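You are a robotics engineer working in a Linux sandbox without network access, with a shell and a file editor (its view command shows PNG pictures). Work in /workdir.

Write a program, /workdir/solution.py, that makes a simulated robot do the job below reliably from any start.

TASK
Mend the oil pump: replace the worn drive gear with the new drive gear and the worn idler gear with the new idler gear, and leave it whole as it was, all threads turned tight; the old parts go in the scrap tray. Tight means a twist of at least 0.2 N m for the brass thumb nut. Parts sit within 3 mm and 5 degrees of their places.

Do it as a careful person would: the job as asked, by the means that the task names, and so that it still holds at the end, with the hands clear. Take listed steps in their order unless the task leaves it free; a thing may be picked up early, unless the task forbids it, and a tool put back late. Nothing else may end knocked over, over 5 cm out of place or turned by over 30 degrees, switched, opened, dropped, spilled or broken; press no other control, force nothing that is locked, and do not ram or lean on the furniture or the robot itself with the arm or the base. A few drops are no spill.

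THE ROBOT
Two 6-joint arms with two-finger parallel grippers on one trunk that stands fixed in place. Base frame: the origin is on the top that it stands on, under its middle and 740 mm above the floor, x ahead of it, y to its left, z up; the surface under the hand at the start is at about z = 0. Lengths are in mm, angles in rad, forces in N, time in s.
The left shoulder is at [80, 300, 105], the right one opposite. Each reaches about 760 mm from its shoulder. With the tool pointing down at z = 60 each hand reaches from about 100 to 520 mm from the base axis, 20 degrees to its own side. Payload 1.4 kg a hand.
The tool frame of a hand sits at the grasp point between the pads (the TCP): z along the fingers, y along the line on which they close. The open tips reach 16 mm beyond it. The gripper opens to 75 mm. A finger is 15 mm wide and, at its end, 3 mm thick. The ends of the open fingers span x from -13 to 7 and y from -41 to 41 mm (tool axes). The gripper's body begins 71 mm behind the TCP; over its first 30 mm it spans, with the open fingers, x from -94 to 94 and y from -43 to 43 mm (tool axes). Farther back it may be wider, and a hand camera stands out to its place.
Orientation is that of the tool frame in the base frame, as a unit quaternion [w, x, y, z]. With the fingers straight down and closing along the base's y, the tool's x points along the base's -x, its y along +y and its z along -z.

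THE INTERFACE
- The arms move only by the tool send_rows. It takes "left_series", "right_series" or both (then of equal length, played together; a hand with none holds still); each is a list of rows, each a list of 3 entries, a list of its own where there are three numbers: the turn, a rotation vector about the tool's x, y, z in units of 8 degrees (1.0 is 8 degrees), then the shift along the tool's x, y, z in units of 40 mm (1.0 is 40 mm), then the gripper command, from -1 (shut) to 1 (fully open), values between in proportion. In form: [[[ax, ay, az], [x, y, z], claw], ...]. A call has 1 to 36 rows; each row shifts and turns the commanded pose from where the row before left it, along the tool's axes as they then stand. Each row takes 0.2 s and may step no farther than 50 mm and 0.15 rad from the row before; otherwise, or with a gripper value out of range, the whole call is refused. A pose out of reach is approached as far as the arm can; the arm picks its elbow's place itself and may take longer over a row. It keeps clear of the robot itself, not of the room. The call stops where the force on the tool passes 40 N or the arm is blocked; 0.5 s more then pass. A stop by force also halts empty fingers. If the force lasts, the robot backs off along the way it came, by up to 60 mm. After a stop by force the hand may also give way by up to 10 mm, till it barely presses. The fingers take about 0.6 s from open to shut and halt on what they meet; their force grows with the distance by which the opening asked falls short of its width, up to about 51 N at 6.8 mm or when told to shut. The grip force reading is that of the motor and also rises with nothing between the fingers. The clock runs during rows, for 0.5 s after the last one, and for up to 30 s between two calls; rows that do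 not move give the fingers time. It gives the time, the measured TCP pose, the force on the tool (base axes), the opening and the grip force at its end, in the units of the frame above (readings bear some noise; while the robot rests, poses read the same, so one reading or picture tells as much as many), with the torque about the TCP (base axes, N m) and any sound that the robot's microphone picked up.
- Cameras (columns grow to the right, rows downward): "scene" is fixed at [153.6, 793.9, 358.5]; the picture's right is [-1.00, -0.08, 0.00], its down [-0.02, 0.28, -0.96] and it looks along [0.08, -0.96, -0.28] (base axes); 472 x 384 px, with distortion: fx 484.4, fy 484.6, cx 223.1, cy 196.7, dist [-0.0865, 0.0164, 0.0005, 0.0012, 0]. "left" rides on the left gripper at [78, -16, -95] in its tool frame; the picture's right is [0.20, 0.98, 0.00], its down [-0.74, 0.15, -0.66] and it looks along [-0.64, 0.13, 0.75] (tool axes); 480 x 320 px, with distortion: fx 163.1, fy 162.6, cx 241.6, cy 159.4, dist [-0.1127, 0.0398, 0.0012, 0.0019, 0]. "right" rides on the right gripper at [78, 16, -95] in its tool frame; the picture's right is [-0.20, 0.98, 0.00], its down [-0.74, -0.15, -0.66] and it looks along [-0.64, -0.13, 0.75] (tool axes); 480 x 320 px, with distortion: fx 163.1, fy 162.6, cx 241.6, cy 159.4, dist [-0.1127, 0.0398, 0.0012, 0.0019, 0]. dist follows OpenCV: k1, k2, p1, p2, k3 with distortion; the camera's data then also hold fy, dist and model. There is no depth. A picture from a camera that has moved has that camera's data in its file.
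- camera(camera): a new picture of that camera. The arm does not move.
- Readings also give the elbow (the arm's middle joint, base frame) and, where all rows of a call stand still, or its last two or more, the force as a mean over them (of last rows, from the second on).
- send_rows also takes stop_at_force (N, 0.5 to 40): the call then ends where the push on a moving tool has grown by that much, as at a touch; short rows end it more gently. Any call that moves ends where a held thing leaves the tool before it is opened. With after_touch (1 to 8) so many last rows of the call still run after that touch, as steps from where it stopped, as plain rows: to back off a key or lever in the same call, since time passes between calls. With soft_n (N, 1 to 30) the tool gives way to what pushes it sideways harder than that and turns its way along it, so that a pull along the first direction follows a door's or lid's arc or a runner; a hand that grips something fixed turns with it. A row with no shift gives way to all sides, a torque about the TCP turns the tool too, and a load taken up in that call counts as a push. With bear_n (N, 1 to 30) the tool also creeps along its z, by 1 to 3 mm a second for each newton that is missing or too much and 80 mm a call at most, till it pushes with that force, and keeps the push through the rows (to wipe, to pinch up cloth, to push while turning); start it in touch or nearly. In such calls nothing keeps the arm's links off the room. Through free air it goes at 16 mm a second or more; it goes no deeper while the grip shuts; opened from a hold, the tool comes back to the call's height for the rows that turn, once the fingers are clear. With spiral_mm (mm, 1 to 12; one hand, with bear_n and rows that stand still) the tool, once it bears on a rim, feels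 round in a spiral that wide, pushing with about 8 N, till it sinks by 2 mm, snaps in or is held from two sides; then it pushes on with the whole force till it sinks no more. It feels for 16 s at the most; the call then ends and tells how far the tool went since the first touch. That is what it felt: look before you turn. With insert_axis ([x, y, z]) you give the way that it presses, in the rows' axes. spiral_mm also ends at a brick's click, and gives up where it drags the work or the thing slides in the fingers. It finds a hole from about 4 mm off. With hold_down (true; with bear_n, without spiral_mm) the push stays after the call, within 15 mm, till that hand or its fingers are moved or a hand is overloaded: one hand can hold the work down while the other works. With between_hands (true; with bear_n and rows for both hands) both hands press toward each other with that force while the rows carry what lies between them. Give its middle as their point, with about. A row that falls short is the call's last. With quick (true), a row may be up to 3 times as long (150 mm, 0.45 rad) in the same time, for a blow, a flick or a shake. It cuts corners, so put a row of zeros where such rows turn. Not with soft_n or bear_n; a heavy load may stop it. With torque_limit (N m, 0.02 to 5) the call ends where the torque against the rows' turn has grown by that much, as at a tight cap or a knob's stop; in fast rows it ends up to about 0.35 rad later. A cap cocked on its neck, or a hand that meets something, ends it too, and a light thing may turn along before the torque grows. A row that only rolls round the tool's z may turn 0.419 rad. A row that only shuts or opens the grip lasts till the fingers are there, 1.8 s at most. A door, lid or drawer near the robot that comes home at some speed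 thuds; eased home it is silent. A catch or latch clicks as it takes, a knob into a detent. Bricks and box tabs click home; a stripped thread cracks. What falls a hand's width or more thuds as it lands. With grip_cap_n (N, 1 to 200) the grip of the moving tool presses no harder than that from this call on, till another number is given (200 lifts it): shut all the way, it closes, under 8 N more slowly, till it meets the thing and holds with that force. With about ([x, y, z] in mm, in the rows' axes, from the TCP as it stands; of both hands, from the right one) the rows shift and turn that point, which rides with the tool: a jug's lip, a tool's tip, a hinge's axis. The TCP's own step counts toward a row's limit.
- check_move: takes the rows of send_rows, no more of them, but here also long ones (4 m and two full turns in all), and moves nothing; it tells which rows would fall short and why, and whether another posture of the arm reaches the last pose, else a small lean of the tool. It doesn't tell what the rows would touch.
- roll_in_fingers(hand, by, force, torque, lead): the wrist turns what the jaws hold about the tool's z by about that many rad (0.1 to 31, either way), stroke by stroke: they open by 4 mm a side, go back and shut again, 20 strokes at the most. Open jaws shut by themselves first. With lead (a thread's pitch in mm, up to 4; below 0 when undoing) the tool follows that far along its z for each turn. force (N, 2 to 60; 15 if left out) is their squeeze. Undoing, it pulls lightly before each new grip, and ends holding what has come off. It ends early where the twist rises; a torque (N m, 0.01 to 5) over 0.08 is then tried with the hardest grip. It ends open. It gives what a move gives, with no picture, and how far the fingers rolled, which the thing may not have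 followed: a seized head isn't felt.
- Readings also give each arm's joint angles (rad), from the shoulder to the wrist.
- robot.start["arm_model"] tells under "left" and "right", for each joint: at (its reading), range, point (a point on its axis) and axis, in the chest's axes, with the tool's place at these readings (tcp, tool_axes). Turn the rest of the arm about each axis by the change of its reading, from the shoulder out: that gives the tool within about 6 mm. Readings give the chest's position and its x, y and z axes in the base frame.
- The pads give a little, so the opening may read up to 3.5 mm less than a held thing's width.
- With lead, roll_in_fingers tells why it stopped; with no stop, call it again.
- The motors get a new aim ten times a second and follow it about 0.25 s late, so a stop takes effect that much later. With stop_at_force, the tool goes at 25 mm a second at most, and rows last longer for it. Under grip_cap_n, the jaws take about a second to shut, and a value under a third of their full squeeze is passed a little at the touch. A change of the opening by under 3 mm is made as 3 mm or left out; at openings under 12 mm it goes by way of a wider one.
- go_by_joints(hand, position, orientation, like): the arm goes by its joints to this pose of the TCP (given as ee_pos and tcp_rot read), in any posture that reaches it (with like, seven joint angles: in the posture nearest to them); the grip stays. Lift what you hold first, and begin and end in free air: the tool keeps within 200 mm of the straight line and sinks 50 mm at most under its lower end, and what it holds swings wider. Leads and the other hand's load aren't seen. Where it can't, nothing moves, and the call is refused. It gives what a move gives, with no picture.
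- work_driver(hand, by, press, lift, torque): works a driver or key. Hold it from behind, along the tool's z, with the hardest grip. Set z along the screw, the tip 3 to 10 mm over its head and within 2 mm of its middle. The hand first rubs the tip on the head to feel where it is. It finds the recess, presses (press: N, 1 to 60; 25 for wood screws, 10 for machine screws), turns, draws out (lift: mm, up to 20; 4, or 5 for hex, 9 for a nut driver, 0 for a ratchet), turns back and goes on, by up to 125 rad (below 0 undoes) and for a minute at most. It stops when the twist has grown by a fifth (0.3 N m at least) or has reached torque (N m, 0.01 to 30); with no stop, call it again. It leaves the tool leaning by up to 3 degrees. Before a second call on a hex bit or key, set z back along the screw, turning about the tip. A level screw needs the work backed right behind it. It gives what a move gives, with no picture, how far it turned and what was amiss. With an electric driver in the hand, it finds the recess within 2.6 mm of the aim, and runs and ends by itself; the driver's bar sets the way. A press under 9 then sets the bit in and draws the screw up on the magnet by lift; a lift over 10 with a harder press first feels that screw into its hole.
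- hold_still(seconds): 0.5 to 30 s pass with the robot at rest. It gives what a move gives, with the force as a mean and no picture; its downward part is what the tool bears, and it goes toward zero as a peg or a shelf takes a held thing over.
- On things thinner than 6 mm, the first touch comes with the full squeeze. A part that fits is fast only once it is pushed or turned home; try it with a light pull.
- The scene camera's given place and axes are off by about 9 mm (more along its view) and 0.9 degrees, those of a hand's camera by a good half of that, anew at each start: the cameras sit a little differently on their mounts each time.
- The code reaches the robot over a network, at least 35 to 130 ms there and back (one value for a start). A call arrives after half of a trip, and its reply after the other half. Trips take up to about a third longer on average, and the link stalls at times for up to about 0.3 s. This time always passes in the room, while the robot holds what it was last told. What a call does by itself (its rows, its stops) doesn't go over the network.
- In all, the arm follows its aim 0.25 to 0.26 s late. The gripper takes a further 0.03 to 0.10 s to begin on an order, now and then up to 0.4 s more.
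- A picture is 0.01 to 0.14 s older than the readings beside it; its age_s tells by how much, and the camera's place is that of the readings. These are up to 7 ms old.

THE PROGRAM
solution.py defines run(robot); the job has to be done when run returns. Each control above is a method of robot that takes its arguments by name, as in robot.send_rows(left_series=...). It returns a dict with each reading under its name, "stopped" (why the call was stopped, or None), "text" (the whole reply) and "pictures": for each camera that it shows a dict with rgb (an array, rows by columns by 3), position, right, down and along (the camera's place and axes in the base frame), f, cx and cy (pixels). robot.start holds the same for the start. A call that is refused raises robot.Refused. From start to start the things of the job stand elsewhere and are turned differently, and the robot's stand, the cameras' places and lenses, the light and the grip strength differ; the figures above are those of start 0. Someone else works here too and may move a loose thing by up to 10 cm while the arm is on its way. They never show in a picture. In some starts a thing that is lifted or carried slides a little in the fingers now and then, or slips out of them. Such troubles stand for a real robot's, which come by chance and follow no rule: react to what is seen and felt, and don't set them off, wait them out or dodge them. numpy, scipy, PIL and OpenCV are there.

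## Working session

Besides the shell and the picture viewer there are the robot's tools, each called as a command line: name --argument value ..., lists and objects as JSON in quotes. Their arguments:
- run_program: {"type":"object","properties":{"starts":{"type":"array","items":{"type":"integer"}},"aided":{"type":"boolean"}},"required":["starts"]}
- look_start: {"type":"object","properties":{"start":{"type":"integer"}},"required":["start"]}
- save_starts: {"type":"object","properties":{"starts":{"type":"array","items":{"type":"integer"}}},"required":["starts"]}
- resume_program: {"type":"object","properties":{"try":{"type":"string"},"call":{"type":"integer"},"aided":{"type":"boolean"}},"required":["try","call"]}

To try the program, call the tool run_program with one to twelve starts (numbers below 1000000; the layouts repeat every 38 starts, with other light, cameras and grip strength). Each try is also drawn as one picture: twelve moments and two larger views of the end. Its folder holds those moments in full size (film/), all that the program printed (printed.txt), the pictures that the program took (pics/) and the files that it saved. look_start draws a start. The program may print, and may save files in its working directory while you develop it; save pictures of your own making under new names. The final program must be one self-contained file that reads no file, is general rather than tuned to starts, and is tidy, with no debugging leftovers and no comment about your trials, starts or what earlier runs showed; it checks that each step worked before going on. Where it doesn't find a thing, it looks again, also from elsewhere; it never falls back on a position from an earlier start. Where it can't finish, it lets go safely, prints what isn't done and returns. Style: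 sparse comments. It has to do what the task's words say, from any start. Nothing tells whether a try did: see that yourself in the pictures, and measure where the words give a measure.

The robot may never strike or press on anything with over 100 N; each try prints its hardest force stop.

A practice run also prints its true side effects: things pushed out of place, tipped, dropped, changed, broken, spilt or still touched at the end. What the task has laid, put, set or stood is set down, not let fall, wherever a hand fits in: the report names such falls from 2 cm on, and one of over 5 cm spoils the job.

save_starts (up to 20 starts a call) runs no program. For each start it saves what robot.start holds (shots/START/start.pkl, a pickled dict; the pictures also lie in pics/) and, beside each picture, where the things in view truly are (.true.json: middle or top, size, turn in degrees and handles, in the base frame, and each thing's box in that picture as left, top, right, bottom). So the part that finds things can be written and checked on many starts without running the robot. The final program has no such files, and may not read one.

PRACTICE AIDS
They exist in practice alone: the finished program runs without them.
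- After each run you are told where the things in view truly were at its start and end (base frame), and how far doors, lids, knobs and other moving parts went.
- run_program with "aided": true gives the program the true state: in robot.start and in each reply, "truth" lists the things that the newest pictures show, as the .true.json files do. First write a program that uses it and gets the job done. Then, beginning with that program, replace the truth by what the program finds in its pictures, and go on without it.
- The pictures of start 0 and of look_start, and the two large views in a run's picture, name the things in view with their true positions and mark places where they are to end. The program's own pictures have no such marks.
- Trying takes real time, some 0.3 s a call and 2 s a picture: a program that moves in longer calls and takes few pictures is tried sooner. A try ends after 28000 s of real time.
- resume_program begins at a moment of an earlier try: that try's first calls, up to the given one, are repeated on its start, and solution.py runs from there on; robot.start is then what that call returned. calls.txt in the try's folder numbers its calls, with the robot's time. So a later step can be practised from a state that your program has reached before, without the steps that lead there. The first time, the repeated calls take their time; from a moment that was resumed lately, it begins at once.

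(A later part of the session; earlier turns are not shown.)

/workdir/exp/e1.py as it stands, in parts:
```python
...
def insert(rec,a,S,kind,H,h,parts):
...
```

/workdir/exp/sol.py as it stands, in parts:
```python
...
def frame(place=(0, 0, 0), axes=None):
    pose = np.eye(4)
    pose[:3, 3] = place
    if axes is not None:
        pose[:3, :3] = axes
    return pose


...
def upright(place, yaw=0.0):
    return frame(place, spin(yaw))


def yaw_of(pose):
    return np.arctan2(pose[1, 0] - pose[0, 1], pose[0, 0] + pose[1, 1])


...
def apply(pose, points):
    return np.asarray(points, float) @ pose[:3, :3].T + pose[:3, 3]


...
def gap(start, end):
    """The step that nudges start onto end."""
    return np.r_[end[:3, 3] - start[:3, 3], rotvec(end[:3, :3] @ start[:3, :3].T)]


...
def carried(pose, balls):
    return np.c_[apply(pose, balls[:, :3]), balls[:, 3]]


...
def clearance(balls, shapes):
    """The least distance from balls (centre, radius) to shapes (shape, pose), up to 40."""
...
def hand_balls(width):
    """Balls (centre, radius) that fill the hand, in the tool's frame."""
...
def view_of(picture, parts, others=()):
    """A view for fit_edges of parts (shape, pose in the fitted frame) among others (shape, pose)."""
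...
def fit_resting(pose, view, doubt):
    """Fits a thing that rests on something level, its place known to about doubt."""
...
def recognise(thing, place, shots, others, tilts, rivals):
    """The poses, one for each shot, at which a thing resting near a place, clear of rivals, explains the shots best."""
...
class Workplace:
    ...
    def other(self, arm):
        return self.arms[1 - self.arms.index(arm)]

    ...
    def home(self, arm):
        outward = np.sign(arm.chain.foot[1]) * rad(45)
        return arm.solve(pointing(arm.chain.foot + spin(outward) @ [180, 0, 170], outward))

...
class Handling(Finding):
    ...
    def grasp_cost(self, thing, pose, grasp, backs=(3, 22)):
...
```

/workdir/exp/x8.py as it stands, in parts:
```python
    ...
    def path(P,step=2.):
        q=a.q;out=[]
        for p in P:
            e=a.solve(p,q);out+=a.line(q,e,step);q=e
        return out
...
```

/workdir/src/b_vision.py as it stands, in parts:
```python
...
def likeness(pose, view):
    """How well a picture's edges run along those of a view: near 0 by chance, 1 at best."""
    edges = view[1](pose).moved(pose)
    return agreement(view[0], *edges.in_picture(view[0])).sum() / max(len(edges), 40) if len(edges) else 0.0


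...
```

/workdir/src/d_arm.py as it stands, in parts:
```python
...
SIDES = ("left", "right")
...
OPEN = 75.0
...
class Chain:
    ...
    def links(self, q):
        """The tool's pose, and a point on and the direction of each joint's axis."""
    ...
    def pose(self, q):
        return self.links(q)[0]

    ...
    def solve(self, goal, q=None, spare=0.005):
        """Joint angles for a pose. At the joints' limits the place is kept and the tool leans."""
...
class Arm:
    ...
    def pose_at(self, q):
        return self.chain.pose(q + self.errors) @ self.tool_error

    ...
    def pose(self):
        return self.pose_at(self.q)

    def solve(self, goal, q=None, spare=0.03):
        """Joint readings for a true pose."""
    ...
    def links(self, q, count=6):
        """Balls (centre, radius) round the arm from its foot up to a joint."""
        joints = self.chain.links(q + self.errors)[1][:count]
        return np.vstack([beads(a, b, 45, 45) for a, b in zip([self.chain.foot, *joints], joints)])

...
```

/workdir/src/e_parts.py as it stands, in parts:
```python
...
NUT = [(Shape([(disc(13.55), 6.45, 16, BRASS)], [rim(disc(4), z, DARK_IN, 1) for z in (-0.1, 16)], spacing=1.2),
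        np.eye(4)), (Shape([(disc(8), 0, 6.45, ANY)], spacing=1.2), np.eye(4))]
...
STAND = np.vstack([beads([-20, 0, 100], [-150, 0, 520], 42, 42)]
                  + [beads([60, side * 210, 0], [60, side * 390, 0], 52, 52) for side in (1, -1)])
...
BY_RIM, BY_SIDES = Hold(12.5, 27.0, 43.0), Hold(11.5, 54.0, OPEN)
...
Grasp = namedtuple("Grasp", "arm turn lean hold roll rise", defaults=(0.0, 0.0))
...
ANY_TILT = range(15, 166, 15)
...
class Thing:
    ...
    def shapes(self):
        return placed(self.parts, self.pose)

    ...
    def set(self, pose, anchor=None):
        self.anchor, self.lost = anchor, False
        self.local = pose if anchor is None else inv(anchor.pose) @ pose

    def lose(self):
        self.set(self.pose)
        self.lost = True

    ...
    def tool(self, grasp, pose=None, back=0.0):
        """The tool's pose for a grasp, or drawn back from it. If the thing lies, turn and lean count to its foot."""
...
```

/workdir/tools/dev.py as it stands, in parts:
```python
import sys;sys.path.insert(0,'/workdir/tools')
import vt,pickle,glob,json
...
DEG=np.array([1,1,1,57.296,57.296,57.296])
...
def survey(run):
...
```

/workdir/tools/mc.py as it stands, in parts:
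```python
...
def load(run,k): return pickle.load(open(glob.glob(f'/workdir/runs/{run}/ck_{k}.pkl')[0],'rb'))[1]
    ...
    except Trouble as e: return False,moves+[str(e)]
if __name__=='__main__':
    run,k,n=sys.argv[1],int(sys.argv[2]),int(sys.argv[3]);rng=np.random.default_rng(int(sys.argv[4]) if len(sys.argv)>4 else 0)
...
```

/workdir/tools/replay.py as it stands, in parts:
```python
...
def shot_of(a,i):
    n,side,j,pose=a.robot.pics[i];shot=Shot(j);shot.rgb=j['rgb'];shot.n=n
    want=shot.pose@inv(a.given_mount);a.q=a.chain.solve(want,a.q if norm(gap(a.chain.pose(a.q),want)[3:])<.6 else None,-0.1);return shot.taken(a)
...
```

```bash
cd /workdir && cat > /tmp/r6.py <<'EOF'
import sys;sys.path.insert(0,'/workdir/tools')
from replay import *
def parts(j,arm,q,balls,shapes):
    true, read = carried(arm.pose_at(q), balls), carried(arm.chain.pose(q), balls);other=j.other(arm);out=[(true[:, 2] - true[:, 3]).min(), clearance(true, shapes)]
    for body, near in ((arm.links(q - arm.errors, 3) + [0, 0, 0, 14], read[balls[:, 3] < 40]),(other.links(j.home(other)) + [0, 0, 0, 25],read[balls[:, 3] > 4]),(STAND, read[balls[:, 3] > 4])):
        out.append((cdist(near[:, :3], body[:, :3]) - near[:, 3:] - body[:, 3]).min())
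    return np.round(out)
def ready(run):
    j=pickle.load(open(f'/tmp/{run}.pkl','rb'))
    for g in j.new: g.set(j.survey.pose@g.seat,j.survey)
    for g,x in zip(j.worn,(-30,30)): g.set(j.tray.pose@frame([x,0,4]),j.tray)
    j.robot.hi=1e9;return j
def at(j,n):
    i=next(i for i,p in enumerate(j.robot.pics) if p[0]==n);return shot_of(j.arms[SIDES.index(j.robot.pics[i][1])],i)
if __name__=='__main__':
    j=ready('048_start1022');c=j.cover
    j.nuts[0].set(upright([152,103,0]));j.nuts[1].set(upright([241,-209,0]));c.lose()
    shots=[at(j,n) for n in (404,409,412)];c.set(recognise(c,np.array([194,-338,0.]),shots,j.shapes(),(0,),[])[-1]);print(c.pose[:3,3],np.degrees(yaw_of(c.pose)))
    arm=j.arms[1];print(arm.chain.foot,arm.chain.limits.round(2))
    for turn in (0,np.pi):
        for lean in (-.6,-.3,0,.2,.4,.6):
            g=Grasp(arm,turn,lean,BY_SIDES);t=c.tool(g,back=3);q=arm.solve(t)
            print(round(turn,1),lean,q.round(2),(gap(arm.pose_at(q),t)*DEG).round(1),parts(j,arm,q,hand_balls(OPEN),j.shapes(c)),round(j.grasp_cost(c,c.pose,g),1))
    j=ready('048_start1020');n=j.nuts[1];n.lose();arm=j.arms[0]
    s=at(j,665);print(s.tool[:3,3])
    shots=[at(j,p[0]) for p in j.robot.pics if 640<p[0]<660][-3:];print([s.n for s in shots])
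    n.set(recognise(n,np.array([291,-156,0.]),shots,j.shapes(),ANY_TILT,[])[-1]);print(n.place,n.pose[:3,2])
    for k in (665,774,777,787,808):
        s=at(j,k);p=fit_resting(n.pose,view_of(s,NUT,j.shapes(n)),8).pose
        print(k,s.tool[:3,3].round(),parts(j,arm,arm.q,hand_balls(43),j.shapes(n)),apply(p,n.middle).round(),p[:3,2],round(likeness(p,view_of(s,NUT,j.shapes(n))),2))
EOF
python3 /tmp/r6.py | sed -E 's/ +/ /g'
```

```text
[ 190.39 -335.26 -2.53] -149.17636257516156
[ 60.1 -300. 0. ] [[-2.58 -1.54 0.03 -1.54 0.03 -2.06]
 [ 3.02 2.06 3.05 1.54 3.11 2.06]]
0 -0.6 [-0.65 0.31 2.2 1.2 1.41 0.37] [-0. -0. 0. 0. 0. 0.] [ 3. 24. 3. 550. 51.] 2.6
0 -0.3 [-0.58 0. 2.35 1.06 1.49 0.49] [-0. 0. 0. 0. 0. 0.] [ 3. 28. -3. 510. 49.] inf
0 0 [-0.44 -0.31 2.5 0.95 1.62 0.64] [-0. 0. 0. 0. 0. 0.] [ 3. 40. -7. 473. 46.] inf
0 0.2 [-0.3 -0.51 2.59 0.91 1.76 0.77] [ 0. -0. -0. -0. 0. -0.] [ 2. 40. -9. 451. 43.] inf
0 0.4 [-0.09 -0.67 2.67 0.91 1.94 0.95] [ 0. -0. -0. -0. 0. -0.] [ 2. 40. -2. 434. 30.] inf
0 0.6 [ 0.19 -0.76 2.73 0.95 2.18 1.2 ] [ 0. 0. -0. -0. 0. -0.] [ 2. 40. -8. 423. 6.] inf
3.1 -0.6 [ 0.91 -0.41 2.82 0.98 2.17 -1.08] [-0. -0. 0. 0. 0. 0.] [ 3. 32. -23. 367. -15.] inf
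3.1 -0.3 [ 0.49 -0.68 2.76 1.05 1.92 -1.58] [ 0. 0. -0. -0. -0. -0.] [ 3. 40. -29. 415. 8.] inf
3.1 0 [ 0.03 -0.62 2.66 1.1 1.63 -2.03] [ 0. 0. -0. 0.4 -0. 0.3] [ 3. 40. -38. 455. 32.] inf
3.1 0.2 [-0.06 -0.46 2.58 1.13 1.57 -2.03] [ 0. 0. -0. 7. -0.9 5.1] [ -0. 40. -29. 469. 42.] inf
3.1 0.4 [-0.15 -0.31 2.5 1.18 1.51 -2.03] [ 0. 0. -0. 13.5 -2.7 9.1] [ -3. 40. -15. 488. 48.] inf
3.1 0.6 [-0.22 -0.16 2.41 1.24 1.46 -2.03] [ 0. -0. -0. 19.9 -5.4 12.2] [ -7. 37. 1. 511. 54.] inf
[ 288.45 -155.17 45. ]
[647, 652, 655]
[ 291.42 -153.75 15.81] [-0.99 -0.13 0. ]
665 [ 288. -155. 45.] [ 14. 26. 198. 16. 11.] [ 291. -154. 15.] [-1. -0.09 -0.01] 0.72
774 [ 269. -155. 61.] [ 35. 40. 189. 7. 27.] [ 291. -154. 15.] [-0.99 -0.12 -0.01] 0.68
777 [ 275. -156. 50.] [ 25. 35. 193. 12. 18.] [ 292. -154. 16.] [-1. -0.1 -0.01] 0.7
787 [ 284. -158. 43.] [ 14. 29. 203. 23. 14.] [ 292. -152. 15.] [-1. -0.1 -0.01] 0.7
808 [ 284. -156. 45.] [ 14. 30. 204. 27. 15.] [ 291. -151. 14.] [-0.99 -0.11 -0.01] 0.71
```

```bash
cd /workdir && ls runs/048_start1020/film; python3 -c "
import cv2,numpy as np,glob
fs=sorted(glob.glob('runs/048_start1020/film/*.png'))[9:11];ims=[cv2.imread(f) for f in fs];print(ims[0].shape)
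cv2.imwrite('view/a.png',np.hstack([cv2.resize((255*(im[140:300,150:350]/255.)**.6).astype(np.uint8),None,fx=3.3,fy=3.3,interpolation=cv2.INTER_CUBIC) for im in ims]))"; grep -n " 13[01][0-9]\.\| 16[01][0-9]\." runs/048_start1020/calls.txt | awk -F: '{print $2}' | tr '\n' ';' | cut -c1-700
```

```text
00_0s.png
01_49s.png
02_109s.png
03_176s.png
04_282s.png
05_434s.png
06_682s.png
07_899s.png
08_1119s.png
09_1309s.png
10_1611s.png
11_1900s.png
(400, 640, 3)
683 1300.6 s send_rows;684 1301.4 s go_by_joints;685 1302.5 s send_rows;686 1303.4 s go_by_joints;687 1304.2 s send_rows;688 1305.0 s go_by_joints;689 1305.7 s send_rows;690 1306.5 s go_by_joints;691 1307.3 s send_rows;692 1308.1 s go_by_joints;693 1308.8 s send_rows;694 1309.6 s go_by_joints;695 1310.4 s send_rows;696 1311.2 s go_by_joints;697 1312.0 s send_rows;698 1312.7 s go_by_joints;699 1313.5 s send_rows;700 1314.3 s go_by_joints;701 1315.0 s send_rows;702 1315.8 s go_by_joints;703 1316.6 s send_rows;704 1317.4 s go_by_joints;705 1318.2 s send_rows;706 1318.9 s go_by_joints;707 1319.7 s send_rows;876 1600.2 s send_rows;877 1602.0 s send_rows;878 1603.6 s send_rows;879 1605.6 s send_ro
```

View /workdir/view/a.png

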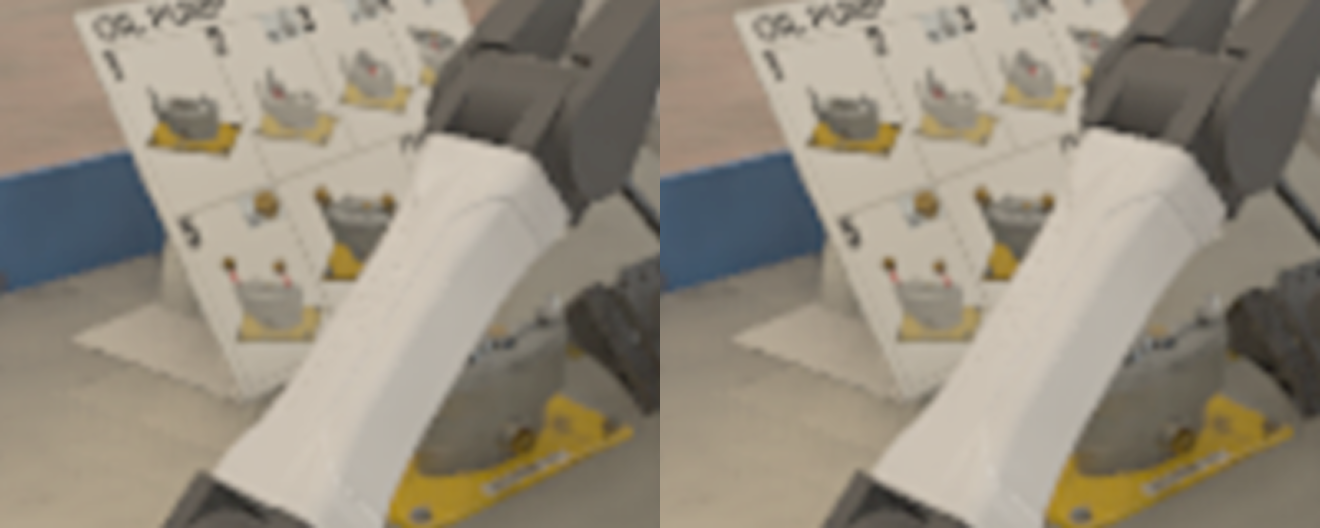

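```bash
cd /workdir; ls cases | wc -l; tail -n 3 /tmp/g0.txt /tmp/g1.txt; wc -l src/*.py; ps aux | grep -c gearcases
```

```text
58
==> /tmp/g0.txt <==

==> /tmp/g1.txt <==
   112 src/a_geometry.py
   222 src/b_vision.py
   188 src/c_shapes.py
   346 src/d_arm.py
   166 src/e_parts.py
   255 src/f_search.py
   214 src/g_shop.py
   176 src/h_finding.py
   197 src/i_handling.py
   383 src/j_job.py
  2259 total
3
```

```bash
cd /workdir; cat src/a_geometry.py src/b_vision.py
```

```text
"""Mends the oil pump: nuts and cover off, worn gears to the scrap tray, new gears in, cover and nuts on.

The arms are soft and their readings coarse, so every precise step is steered by fitting the edges
of the parts' shapes to the hand cameras' pictures. Lengths are in mm, angles in rad.
"""
import itertools
import re
from collections import namedtuple
from contextlib import suppress
from functools import cached_property, lru_cache
from operator import itemgetter

import cv2
import numpy as np
from scipy.spatial.distance import cdist
from scipy.spatial.transform import Rotation

inv = np.linalg.inv
norm = np.linalg.norm
rad = np.radians
by_score = itemgetter(0)
UP = np.array([0.0, 0.0, 1.0])


class Trouble(Exception):
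    """A step could not be done."""


class Missing(Trouble):
    """A thing is nowhere to be seen."""


# ---------------------------------------------------------------- poses

def rot(vector):
    return cv2.Rodrigues(np.asarray(vector, float))[0]


def rotvec(m):
    axis = np.array([m[2, 1] - m[1, 2], m[0, 2] - m[2, 0], m[1, 0] - m[0, 1]])
    size, cosine = norm(axis), m[0, 0] + m[1, 1] + m[2, 2] - 1
    if cosine < -1.9:
        return Rotation.from_matrix(m).as_rotvec()
    return axis * np.arctan2(size, cosine) / max(size, 1e-12)


def frame(place=(0, 0, 0), axes=None):
    pose = np.eye(4)
    pose[:3, 3] = place
    if axes is not None:
        pose[:3, :3] = axes
    return pose


def spin(angle):
    return rot([0, 0, angle])


def upright(place, yaw=0.0):
    return frame(place, spin(yaw))


def yaw_of(pose):
    return np.arctan2(pose[1, 0] - pose[0, 1], pose[0, 0] + pose[1, 1])


def tilt_of(pose):
    return np.arccos(np.clip(pose[2, 2], -1, 1))


def wrap(angle, period=2 * np.pi):
    return (angle + period / 2) % period - period / 2


def apply(pose, points):
    return np.asarray(points, float) @ pose[:3, :3].T + pose[:3, 3]


def shifted(pose, by):
    return frame(by) @ pose


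def nudged(pose, step):
    """The pose shifted by step[:3] and turned about its own origin by step[3:], both in outer axes."""
    return frame(pose[:3, 3] + step[:3], rot(step[3:]) @ pose[:3, :3])


def gap(start, end):
    """The step that nudges start onto end."""
    return np.r_[end[:3, 3] - start[:3, 3], rotvec(end[:3, :3] @ start[:3, :3].T)]


def unit(vectors):
    return vectors / np.maximum(norm(vectors, axis=-1, keepdims=True), 1e-9)


def cross_matrix(v):
    return np.array([[0, -v[2], v[1]], [v[2], 0, -v[0]], [-v[1], v[0], 0]])


def beads(start, end, first, last):
    """Balls (centre, radius) along a line, their radius going from first to last."""
    count = int(norm(np.subtract(end, start)) / (0.35 * (first + last))) + 2
    return np.linspace([*start, first], [*end, last], count)


def carried(pose, balls):
    return np.c_[apply(pose, balls[:, :3]), balls[:, 3]]


def grid(*axes):
    return np.stack(np.meshgrid(*axes, indexing="ij"), -1).astype(float)

# ---------------------------------------------------------------- pictures and edge fitting

ANY, BRASS, YELLOW_IN, YELLOW_OUT, DARK_IN, RED_IN = range(6)


class Picture:
    """A picture as three maps (light, yellow, red) with its lens and the camera's pose."""

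    def __init__(self, raw, pose=None):
        r, g, b = np.moveaxis(np.asarray(raw["rgb"], np.float32), 2, 0)
        total = r + g + b + 30
        self.maps = np.dstack([2 * np.sqrt(total / 300), 2 * (r + g - 2 * b) / total, 3 * (r - g) / total])
        self.focal = np.array([raw["f"], raw.get("fy", raw["f"])], float)
        self.centre = np.array([raw["cx"], raw["cy"]], float)
        self.dist = np.array(raw.get("dist", [0] * 5), float)
        self.size = np.array(total.shape[::-1])
        if pose is None:
            u, _, v = np.linalg.svd(np.array([raw["right"], raw["down"], raw["along"]]).T)
            pose = frame(raw["position"], u @ v)
        self.pose = pose
        self.hand = []

    @property
    def eye(self):
        return self.pose[:3, 3]

    @cached_property
    def grain(self):
        """The direction across the edge at each pixel, as a doubled angle; short where the picture is plain."""
        down, right = np.gradient(cv2.GaussianBlur(self.maps, (0, 0), 0.6), axis=(0, 1))
        xx, yy, xy = (right * right).sum(2), (down * down).sum(2), (right * down).sum(2)
        return np.dstack([xx - yy, 2 * xy]) / (xx + yy + 3 * np.percentile(xx + yy, 30) + 0.01 ** 2)[..., None]

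    def project(self, points):
        """Pixels of points; those behind the camera or far to its side land outside the picture."""
        local = (np.asarray(points, float) - self.eye) @ self.pose[:3, :3]
        depth = np.maximum(local[..., 2], 1e-3)
        x, y = local[..., 0] / depth, local[..., 1] / depth
        k1, k2, p1, p2 = self.dist[:4]
        r = np.minimum(x * x + y * y, 4.0)
        s = 1 + k1 * r + k2 * r * r
        bent = np.stack([x * s + 2 * p1 * x * y + p2 * r + 2 * p2 * np.minimum(x * x, 4),
                         y * s + 2 * p2 * x * y + p1 * r + 2 * p1 * np.minimum(y * y, 4)], -1)
        pixels = bent * self.focal + self.centre
        return np.where((local[..., 2:] > 5) & (np.abs(x) + np.abs(y) < 5)[..., None], pixels, -999.0)

    def rays(self, pixels):
        lens = np.array([[self.focal[0], 0, self.centre[0]], [0, self.focal[1], self.centre[1]], [0, 0, 1]])
        flat = cv2.undistortPointsIter(np.asarray(pixels, float).reshape(-1, 1, 2), lens, self.dist, None, None,
                                       (3, 30, 1e-7)).reshape(-1, 2)
        return np.c_[flat, np.ones(len(flat))] @ self.pose[:3, :3].T

    def shows(self, pixels, border=3):
        return ((pixels > border) & (pixels < self.size - 1 - border)).all(-1)

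    def read(self, pixels, image=None):
        image = self.maps if image is None else image
        flat = np.asarray(pixels, np.float32).reshape(-1, 2)
        rows = -(-len(flat) // 1024)
        padded = np.zeros((rows * 1024, 2), np.float32)
        padded[:len(flat)] = flat
        values = cv2.remap(image, padded.reshape(rows, 1024, 2), None, cv2.INTER_LINEAR,
                           borderMode=cv2.BORDER_REPLICATE)
        return values.reshape(rows * 1024, -1)[:len(flat)].reshape(np.shape(pixels)[:-1] + image.shape[2:])

    def uncovered(self, balls):
        """A map that is 1 where none of the balls (centre, radius) shows."""
        pixels = grid(np.arange(1.5, self.size[1], 4), np.arange(1.5, self.size[0], 4))[..., ::-1]
        centres = balls[:, :3] - self.eye
        reach = (centres ** 2).sum(1) - balls[:, 3] ** 2
        covered = (unit(self.rays(pixels)) @ centres[reach > 0].T > np.sqrt(reach[reach > 0])).any(1)
        free = cv2.erode((~covered).reshape(pixels.shape[:2]).astype(np.float32), np.ones((3, 3)))
        return cv2.resize(free, tuple(self.size))


class Edges:
    """Points on edges, each with the edge's direction (inside to its left) and its kind."""

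    def __init__(self, points, along, outward, kind):
        self.points, self.along, self.outward = (np.asarray(a, float) for a in (points, along, outward))
        self.kind = np.broadcast_to(kind, len(self.points))

    @staticmethod
    def join(parts):
        return Edges(*(np.concatenate([getattr(p, key) for p in parts])
                       for key in ("points", "along", "outward", "kind")))

    @staticmethod
    def line(corners, outward, kind, spacing=2.0):
        corners = np.asarray(corners, float)
        length = np.r_[0, np.cumsum(norm(np.diff(corners, axis=0), axis=1))]
        count = max(1, round(length[-1] / spacing))
        at = (np.arange(count) + 0.5) * length[-1] / count

        def sample(s):
            return np.stack([np.interp(s, length, c) for c in corners.T], -1)

        along = unit(sample(at + 0.3) - sample(at - 0.3))
        out = np.cross(along, UP) if outward is None else np.broadcast_to(outward, along.shape)
        return Edges(sample(at), along, out, kind)

    def __len__(self):
        return len(self.points)

    def __getitem__(self, which):
        return Edges(self.points[which], self.along[which], self.outward[which], self.kind[which])

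    def moved(self, pose):
        axes = pose[:3, :3].T
        return Edges(apply(pose, self.points), self.along @ axes, self.outward @ axes, self.kind)

    def in_picture(self, picture):
        """Pixels and outward normals."""
        pixels = picture.project(self.points)
        along = unit(picture.project(self.points + 0.1 * self.along) - pixels)
        normals = along[:, ::-1] * [1, -1]
        side = ((picture.project(self.points + 0.1 * self.outward) - pixels) * normals).sum(1)
        return pixels, normals * np.where(side < 0, -1, 1)[:, None]


def contrast(change, kind):
    """How much a change of the maps from inside to outside looks like an edge of that kind."""
    light, yellow, red = np.moveaxis(change, -1, 0)
    plain = np.sqrt(light ** 2 + 0.5 * yellow ** 2 + 0.5 * red ** 2)
    return np.select([kind == BRASS, kind == YELLOW_IN, kind == YELLOW_OUT, kind == DARK_IN, kind == RED_IN],
                     [np.maximum(-yellow, 0.5 * plain), -yellow, yellow, light, -red], plain).clip(0)


def seek(picture, pixels, normals, kind, reach):
    """Offset along each normal to the best edge within reach, and that edge's contrast."""
    steps = np.arange(-reach - 1.5, reach + 1.51, 0.5)
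    line = pixels[:, None] + steps[:, None] * normals[:, None]
    across = 0.7 * normals[:, None, ::-1] * [1, -1]
    profile = (picture.read(line - across) + picture.read(line + across)) / 2
    strength = contrast(profile[:, 4:] - profile[:, :-4], kind[:, None])
    before, here, after = strength[:, :-2], strength[:, 1:-1], strength[:, 2:]
    steps = steps[3:-3]
    peaks = np.where((here >= before) & (here > after), here, 0)
    best = (np.sqrt(peaks) * np.exp(-0.5 * (steps / reach) ** 2)).argmax(1)
    rows = np.arange(len(best))
    before, here, after = before[rows, best], here[rows, best], after[rows, best]
    fine = 0.25 * (after - before) / np.maximum(2 * here - before - after, 1e-6)
    return steps[best] + fine.clip(-0.3, 0.3), peaks[rows, best]


# information: on the pose, as of nudged; support: the share that was found of the count of edge points
Fit = namedtuple("Fit", "pose information support count")


def fit_edges(pose, views, spread, reaches=(4, 3, 2, 1.5, 1.5)):
    """Fits a pose to edges. views: (picture, function of the pose that gives the visible edges in its frame).

    spread is the covariance of the first guess.
    """
    guess, prior = pose, inv(spread)
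    information, found, count, shown = np.zeros((6, 6)), 0.0, 0, None
    for turn, reach in enumerate(reaches):
        if turn % 2 == 0:
            shown = [edges(pose) for _, edges in views]
        slopes, offsets, weights = [np.zeros((0, 6))], [np.zeros(0)], [np.zeros(0)]
        for (picture, _), local in zip(views, shown):
            if not len(local):
                continue
            edges = local.moved(pose)
            pixels, normals = edges.in_picture(picture)
            offset, strength = seek(picture, pixels, normals, edges.kind, reach)
            pull = np.stack([((picture.project(edges.points + 0.1 * e) - pixels) * normals).sum(1) / 0.1
                             for e in np.eye(3)], -1)
            slopes.append(np.c_[pull, np.cross(edges.points - pose[:3, 3], pull)])
            offsets.append(offset)
            weights.append((strength / 0.2 - 0.15).clip(0, 1) * picture.shows(pixels))
        slope, offset, weight = np.concatenate(slopes), np.concatenate(offsets), np.concatenate(weights)
        step, back = np.zeros(6), gap(pose, guess)
        for scale in (reach, 0.5 * reach, 0.35 * reach, 0.35 * reach):
            trust = weight / (1 + ((offset - slope @ step) / scale) ** 2) ** 2
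            information = (slope.T * trust) @ slope / (0.8 * reach) ** 2
            step = np.linalg.solve(information + prior, (slope.T * trust) @ offset / (0.8 * reach) ** 2 + prior @ back)
        pose = nudged(pose, step)
        count = len(offset)
        found = (np.minimum(3 * weight, 1) * (np.abs(offset - slope @ step) < 0.8)).sum()
    return Fit(pose, information, found / max(count, 1), count)


def doubled(normals):
    x, y = normals.T
    return np.c_[x * x - y * y, 2 * x * y]


def agreement(picture, pixels, normals):
    return (picture.read(pixels, picture.grain) * doubled(normals)).sum(-1) * picture.shows(pixels)


def likeness(pose, view):
    """How well a picture's edges run along those of a view: near 0 by chance, 1 at best."""
    edges = view[1](pose).moved(pose)
    return agreement(view[0], *edges.in_picture(view[0])).sum() / max(len(edges), 40) if len(edges) else 0.0


def slide(pose, view, reach):
    """The pose, moved across the line of sight by up to reach, at which a view's edges show best."""
    picture, edges = view[0], view[1](pose).moved(pose)
    if len(edges) < 10:
        return pose
    edges = edges[::1 + len(edges) // 300]
    pixels, normals = edges.in_picture(picture)
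    middle = edges.points.mean(0)
    centre, depth = picture.project(middle), (middle - picture.eye) @ picture.pose[:3, 2]
    span = int(reach * picture.focal[0] / depth) + 1
    steps = np.linspace(-span, span, min(2 * span + 1, 41))
    shifts = np.array(list(itertools.product(steps, steps)))
    at, across = pixels + shifts[:, None], normals * (0.6 + steps[1] - steps[0])
    strength = contrast(picture.read(at + across) - picture.read(at - across), edges.kind)
    score = (np.minimum(strength, 0.4) * np.where(edges.kind == ANY, 0.6, 1) * picture.shows(at)).sum(1)
    best = shifts[(score * (1 - 0.1 * (norm(shifts, axis=1) / span) ** 2)).argmax()]
    return shifted(pose, picture.eye + depth * picture.rays(centre + best)[0] - middle)


def spread_of(shift, turn):
    """A covariance from standard deviations in mm and degrees."""
    return np.diag(np.r_[np.broadcast_to(shift, 3), rad(np.broadcast_to(turn, 3))] ** 2 + 1e-12)
```

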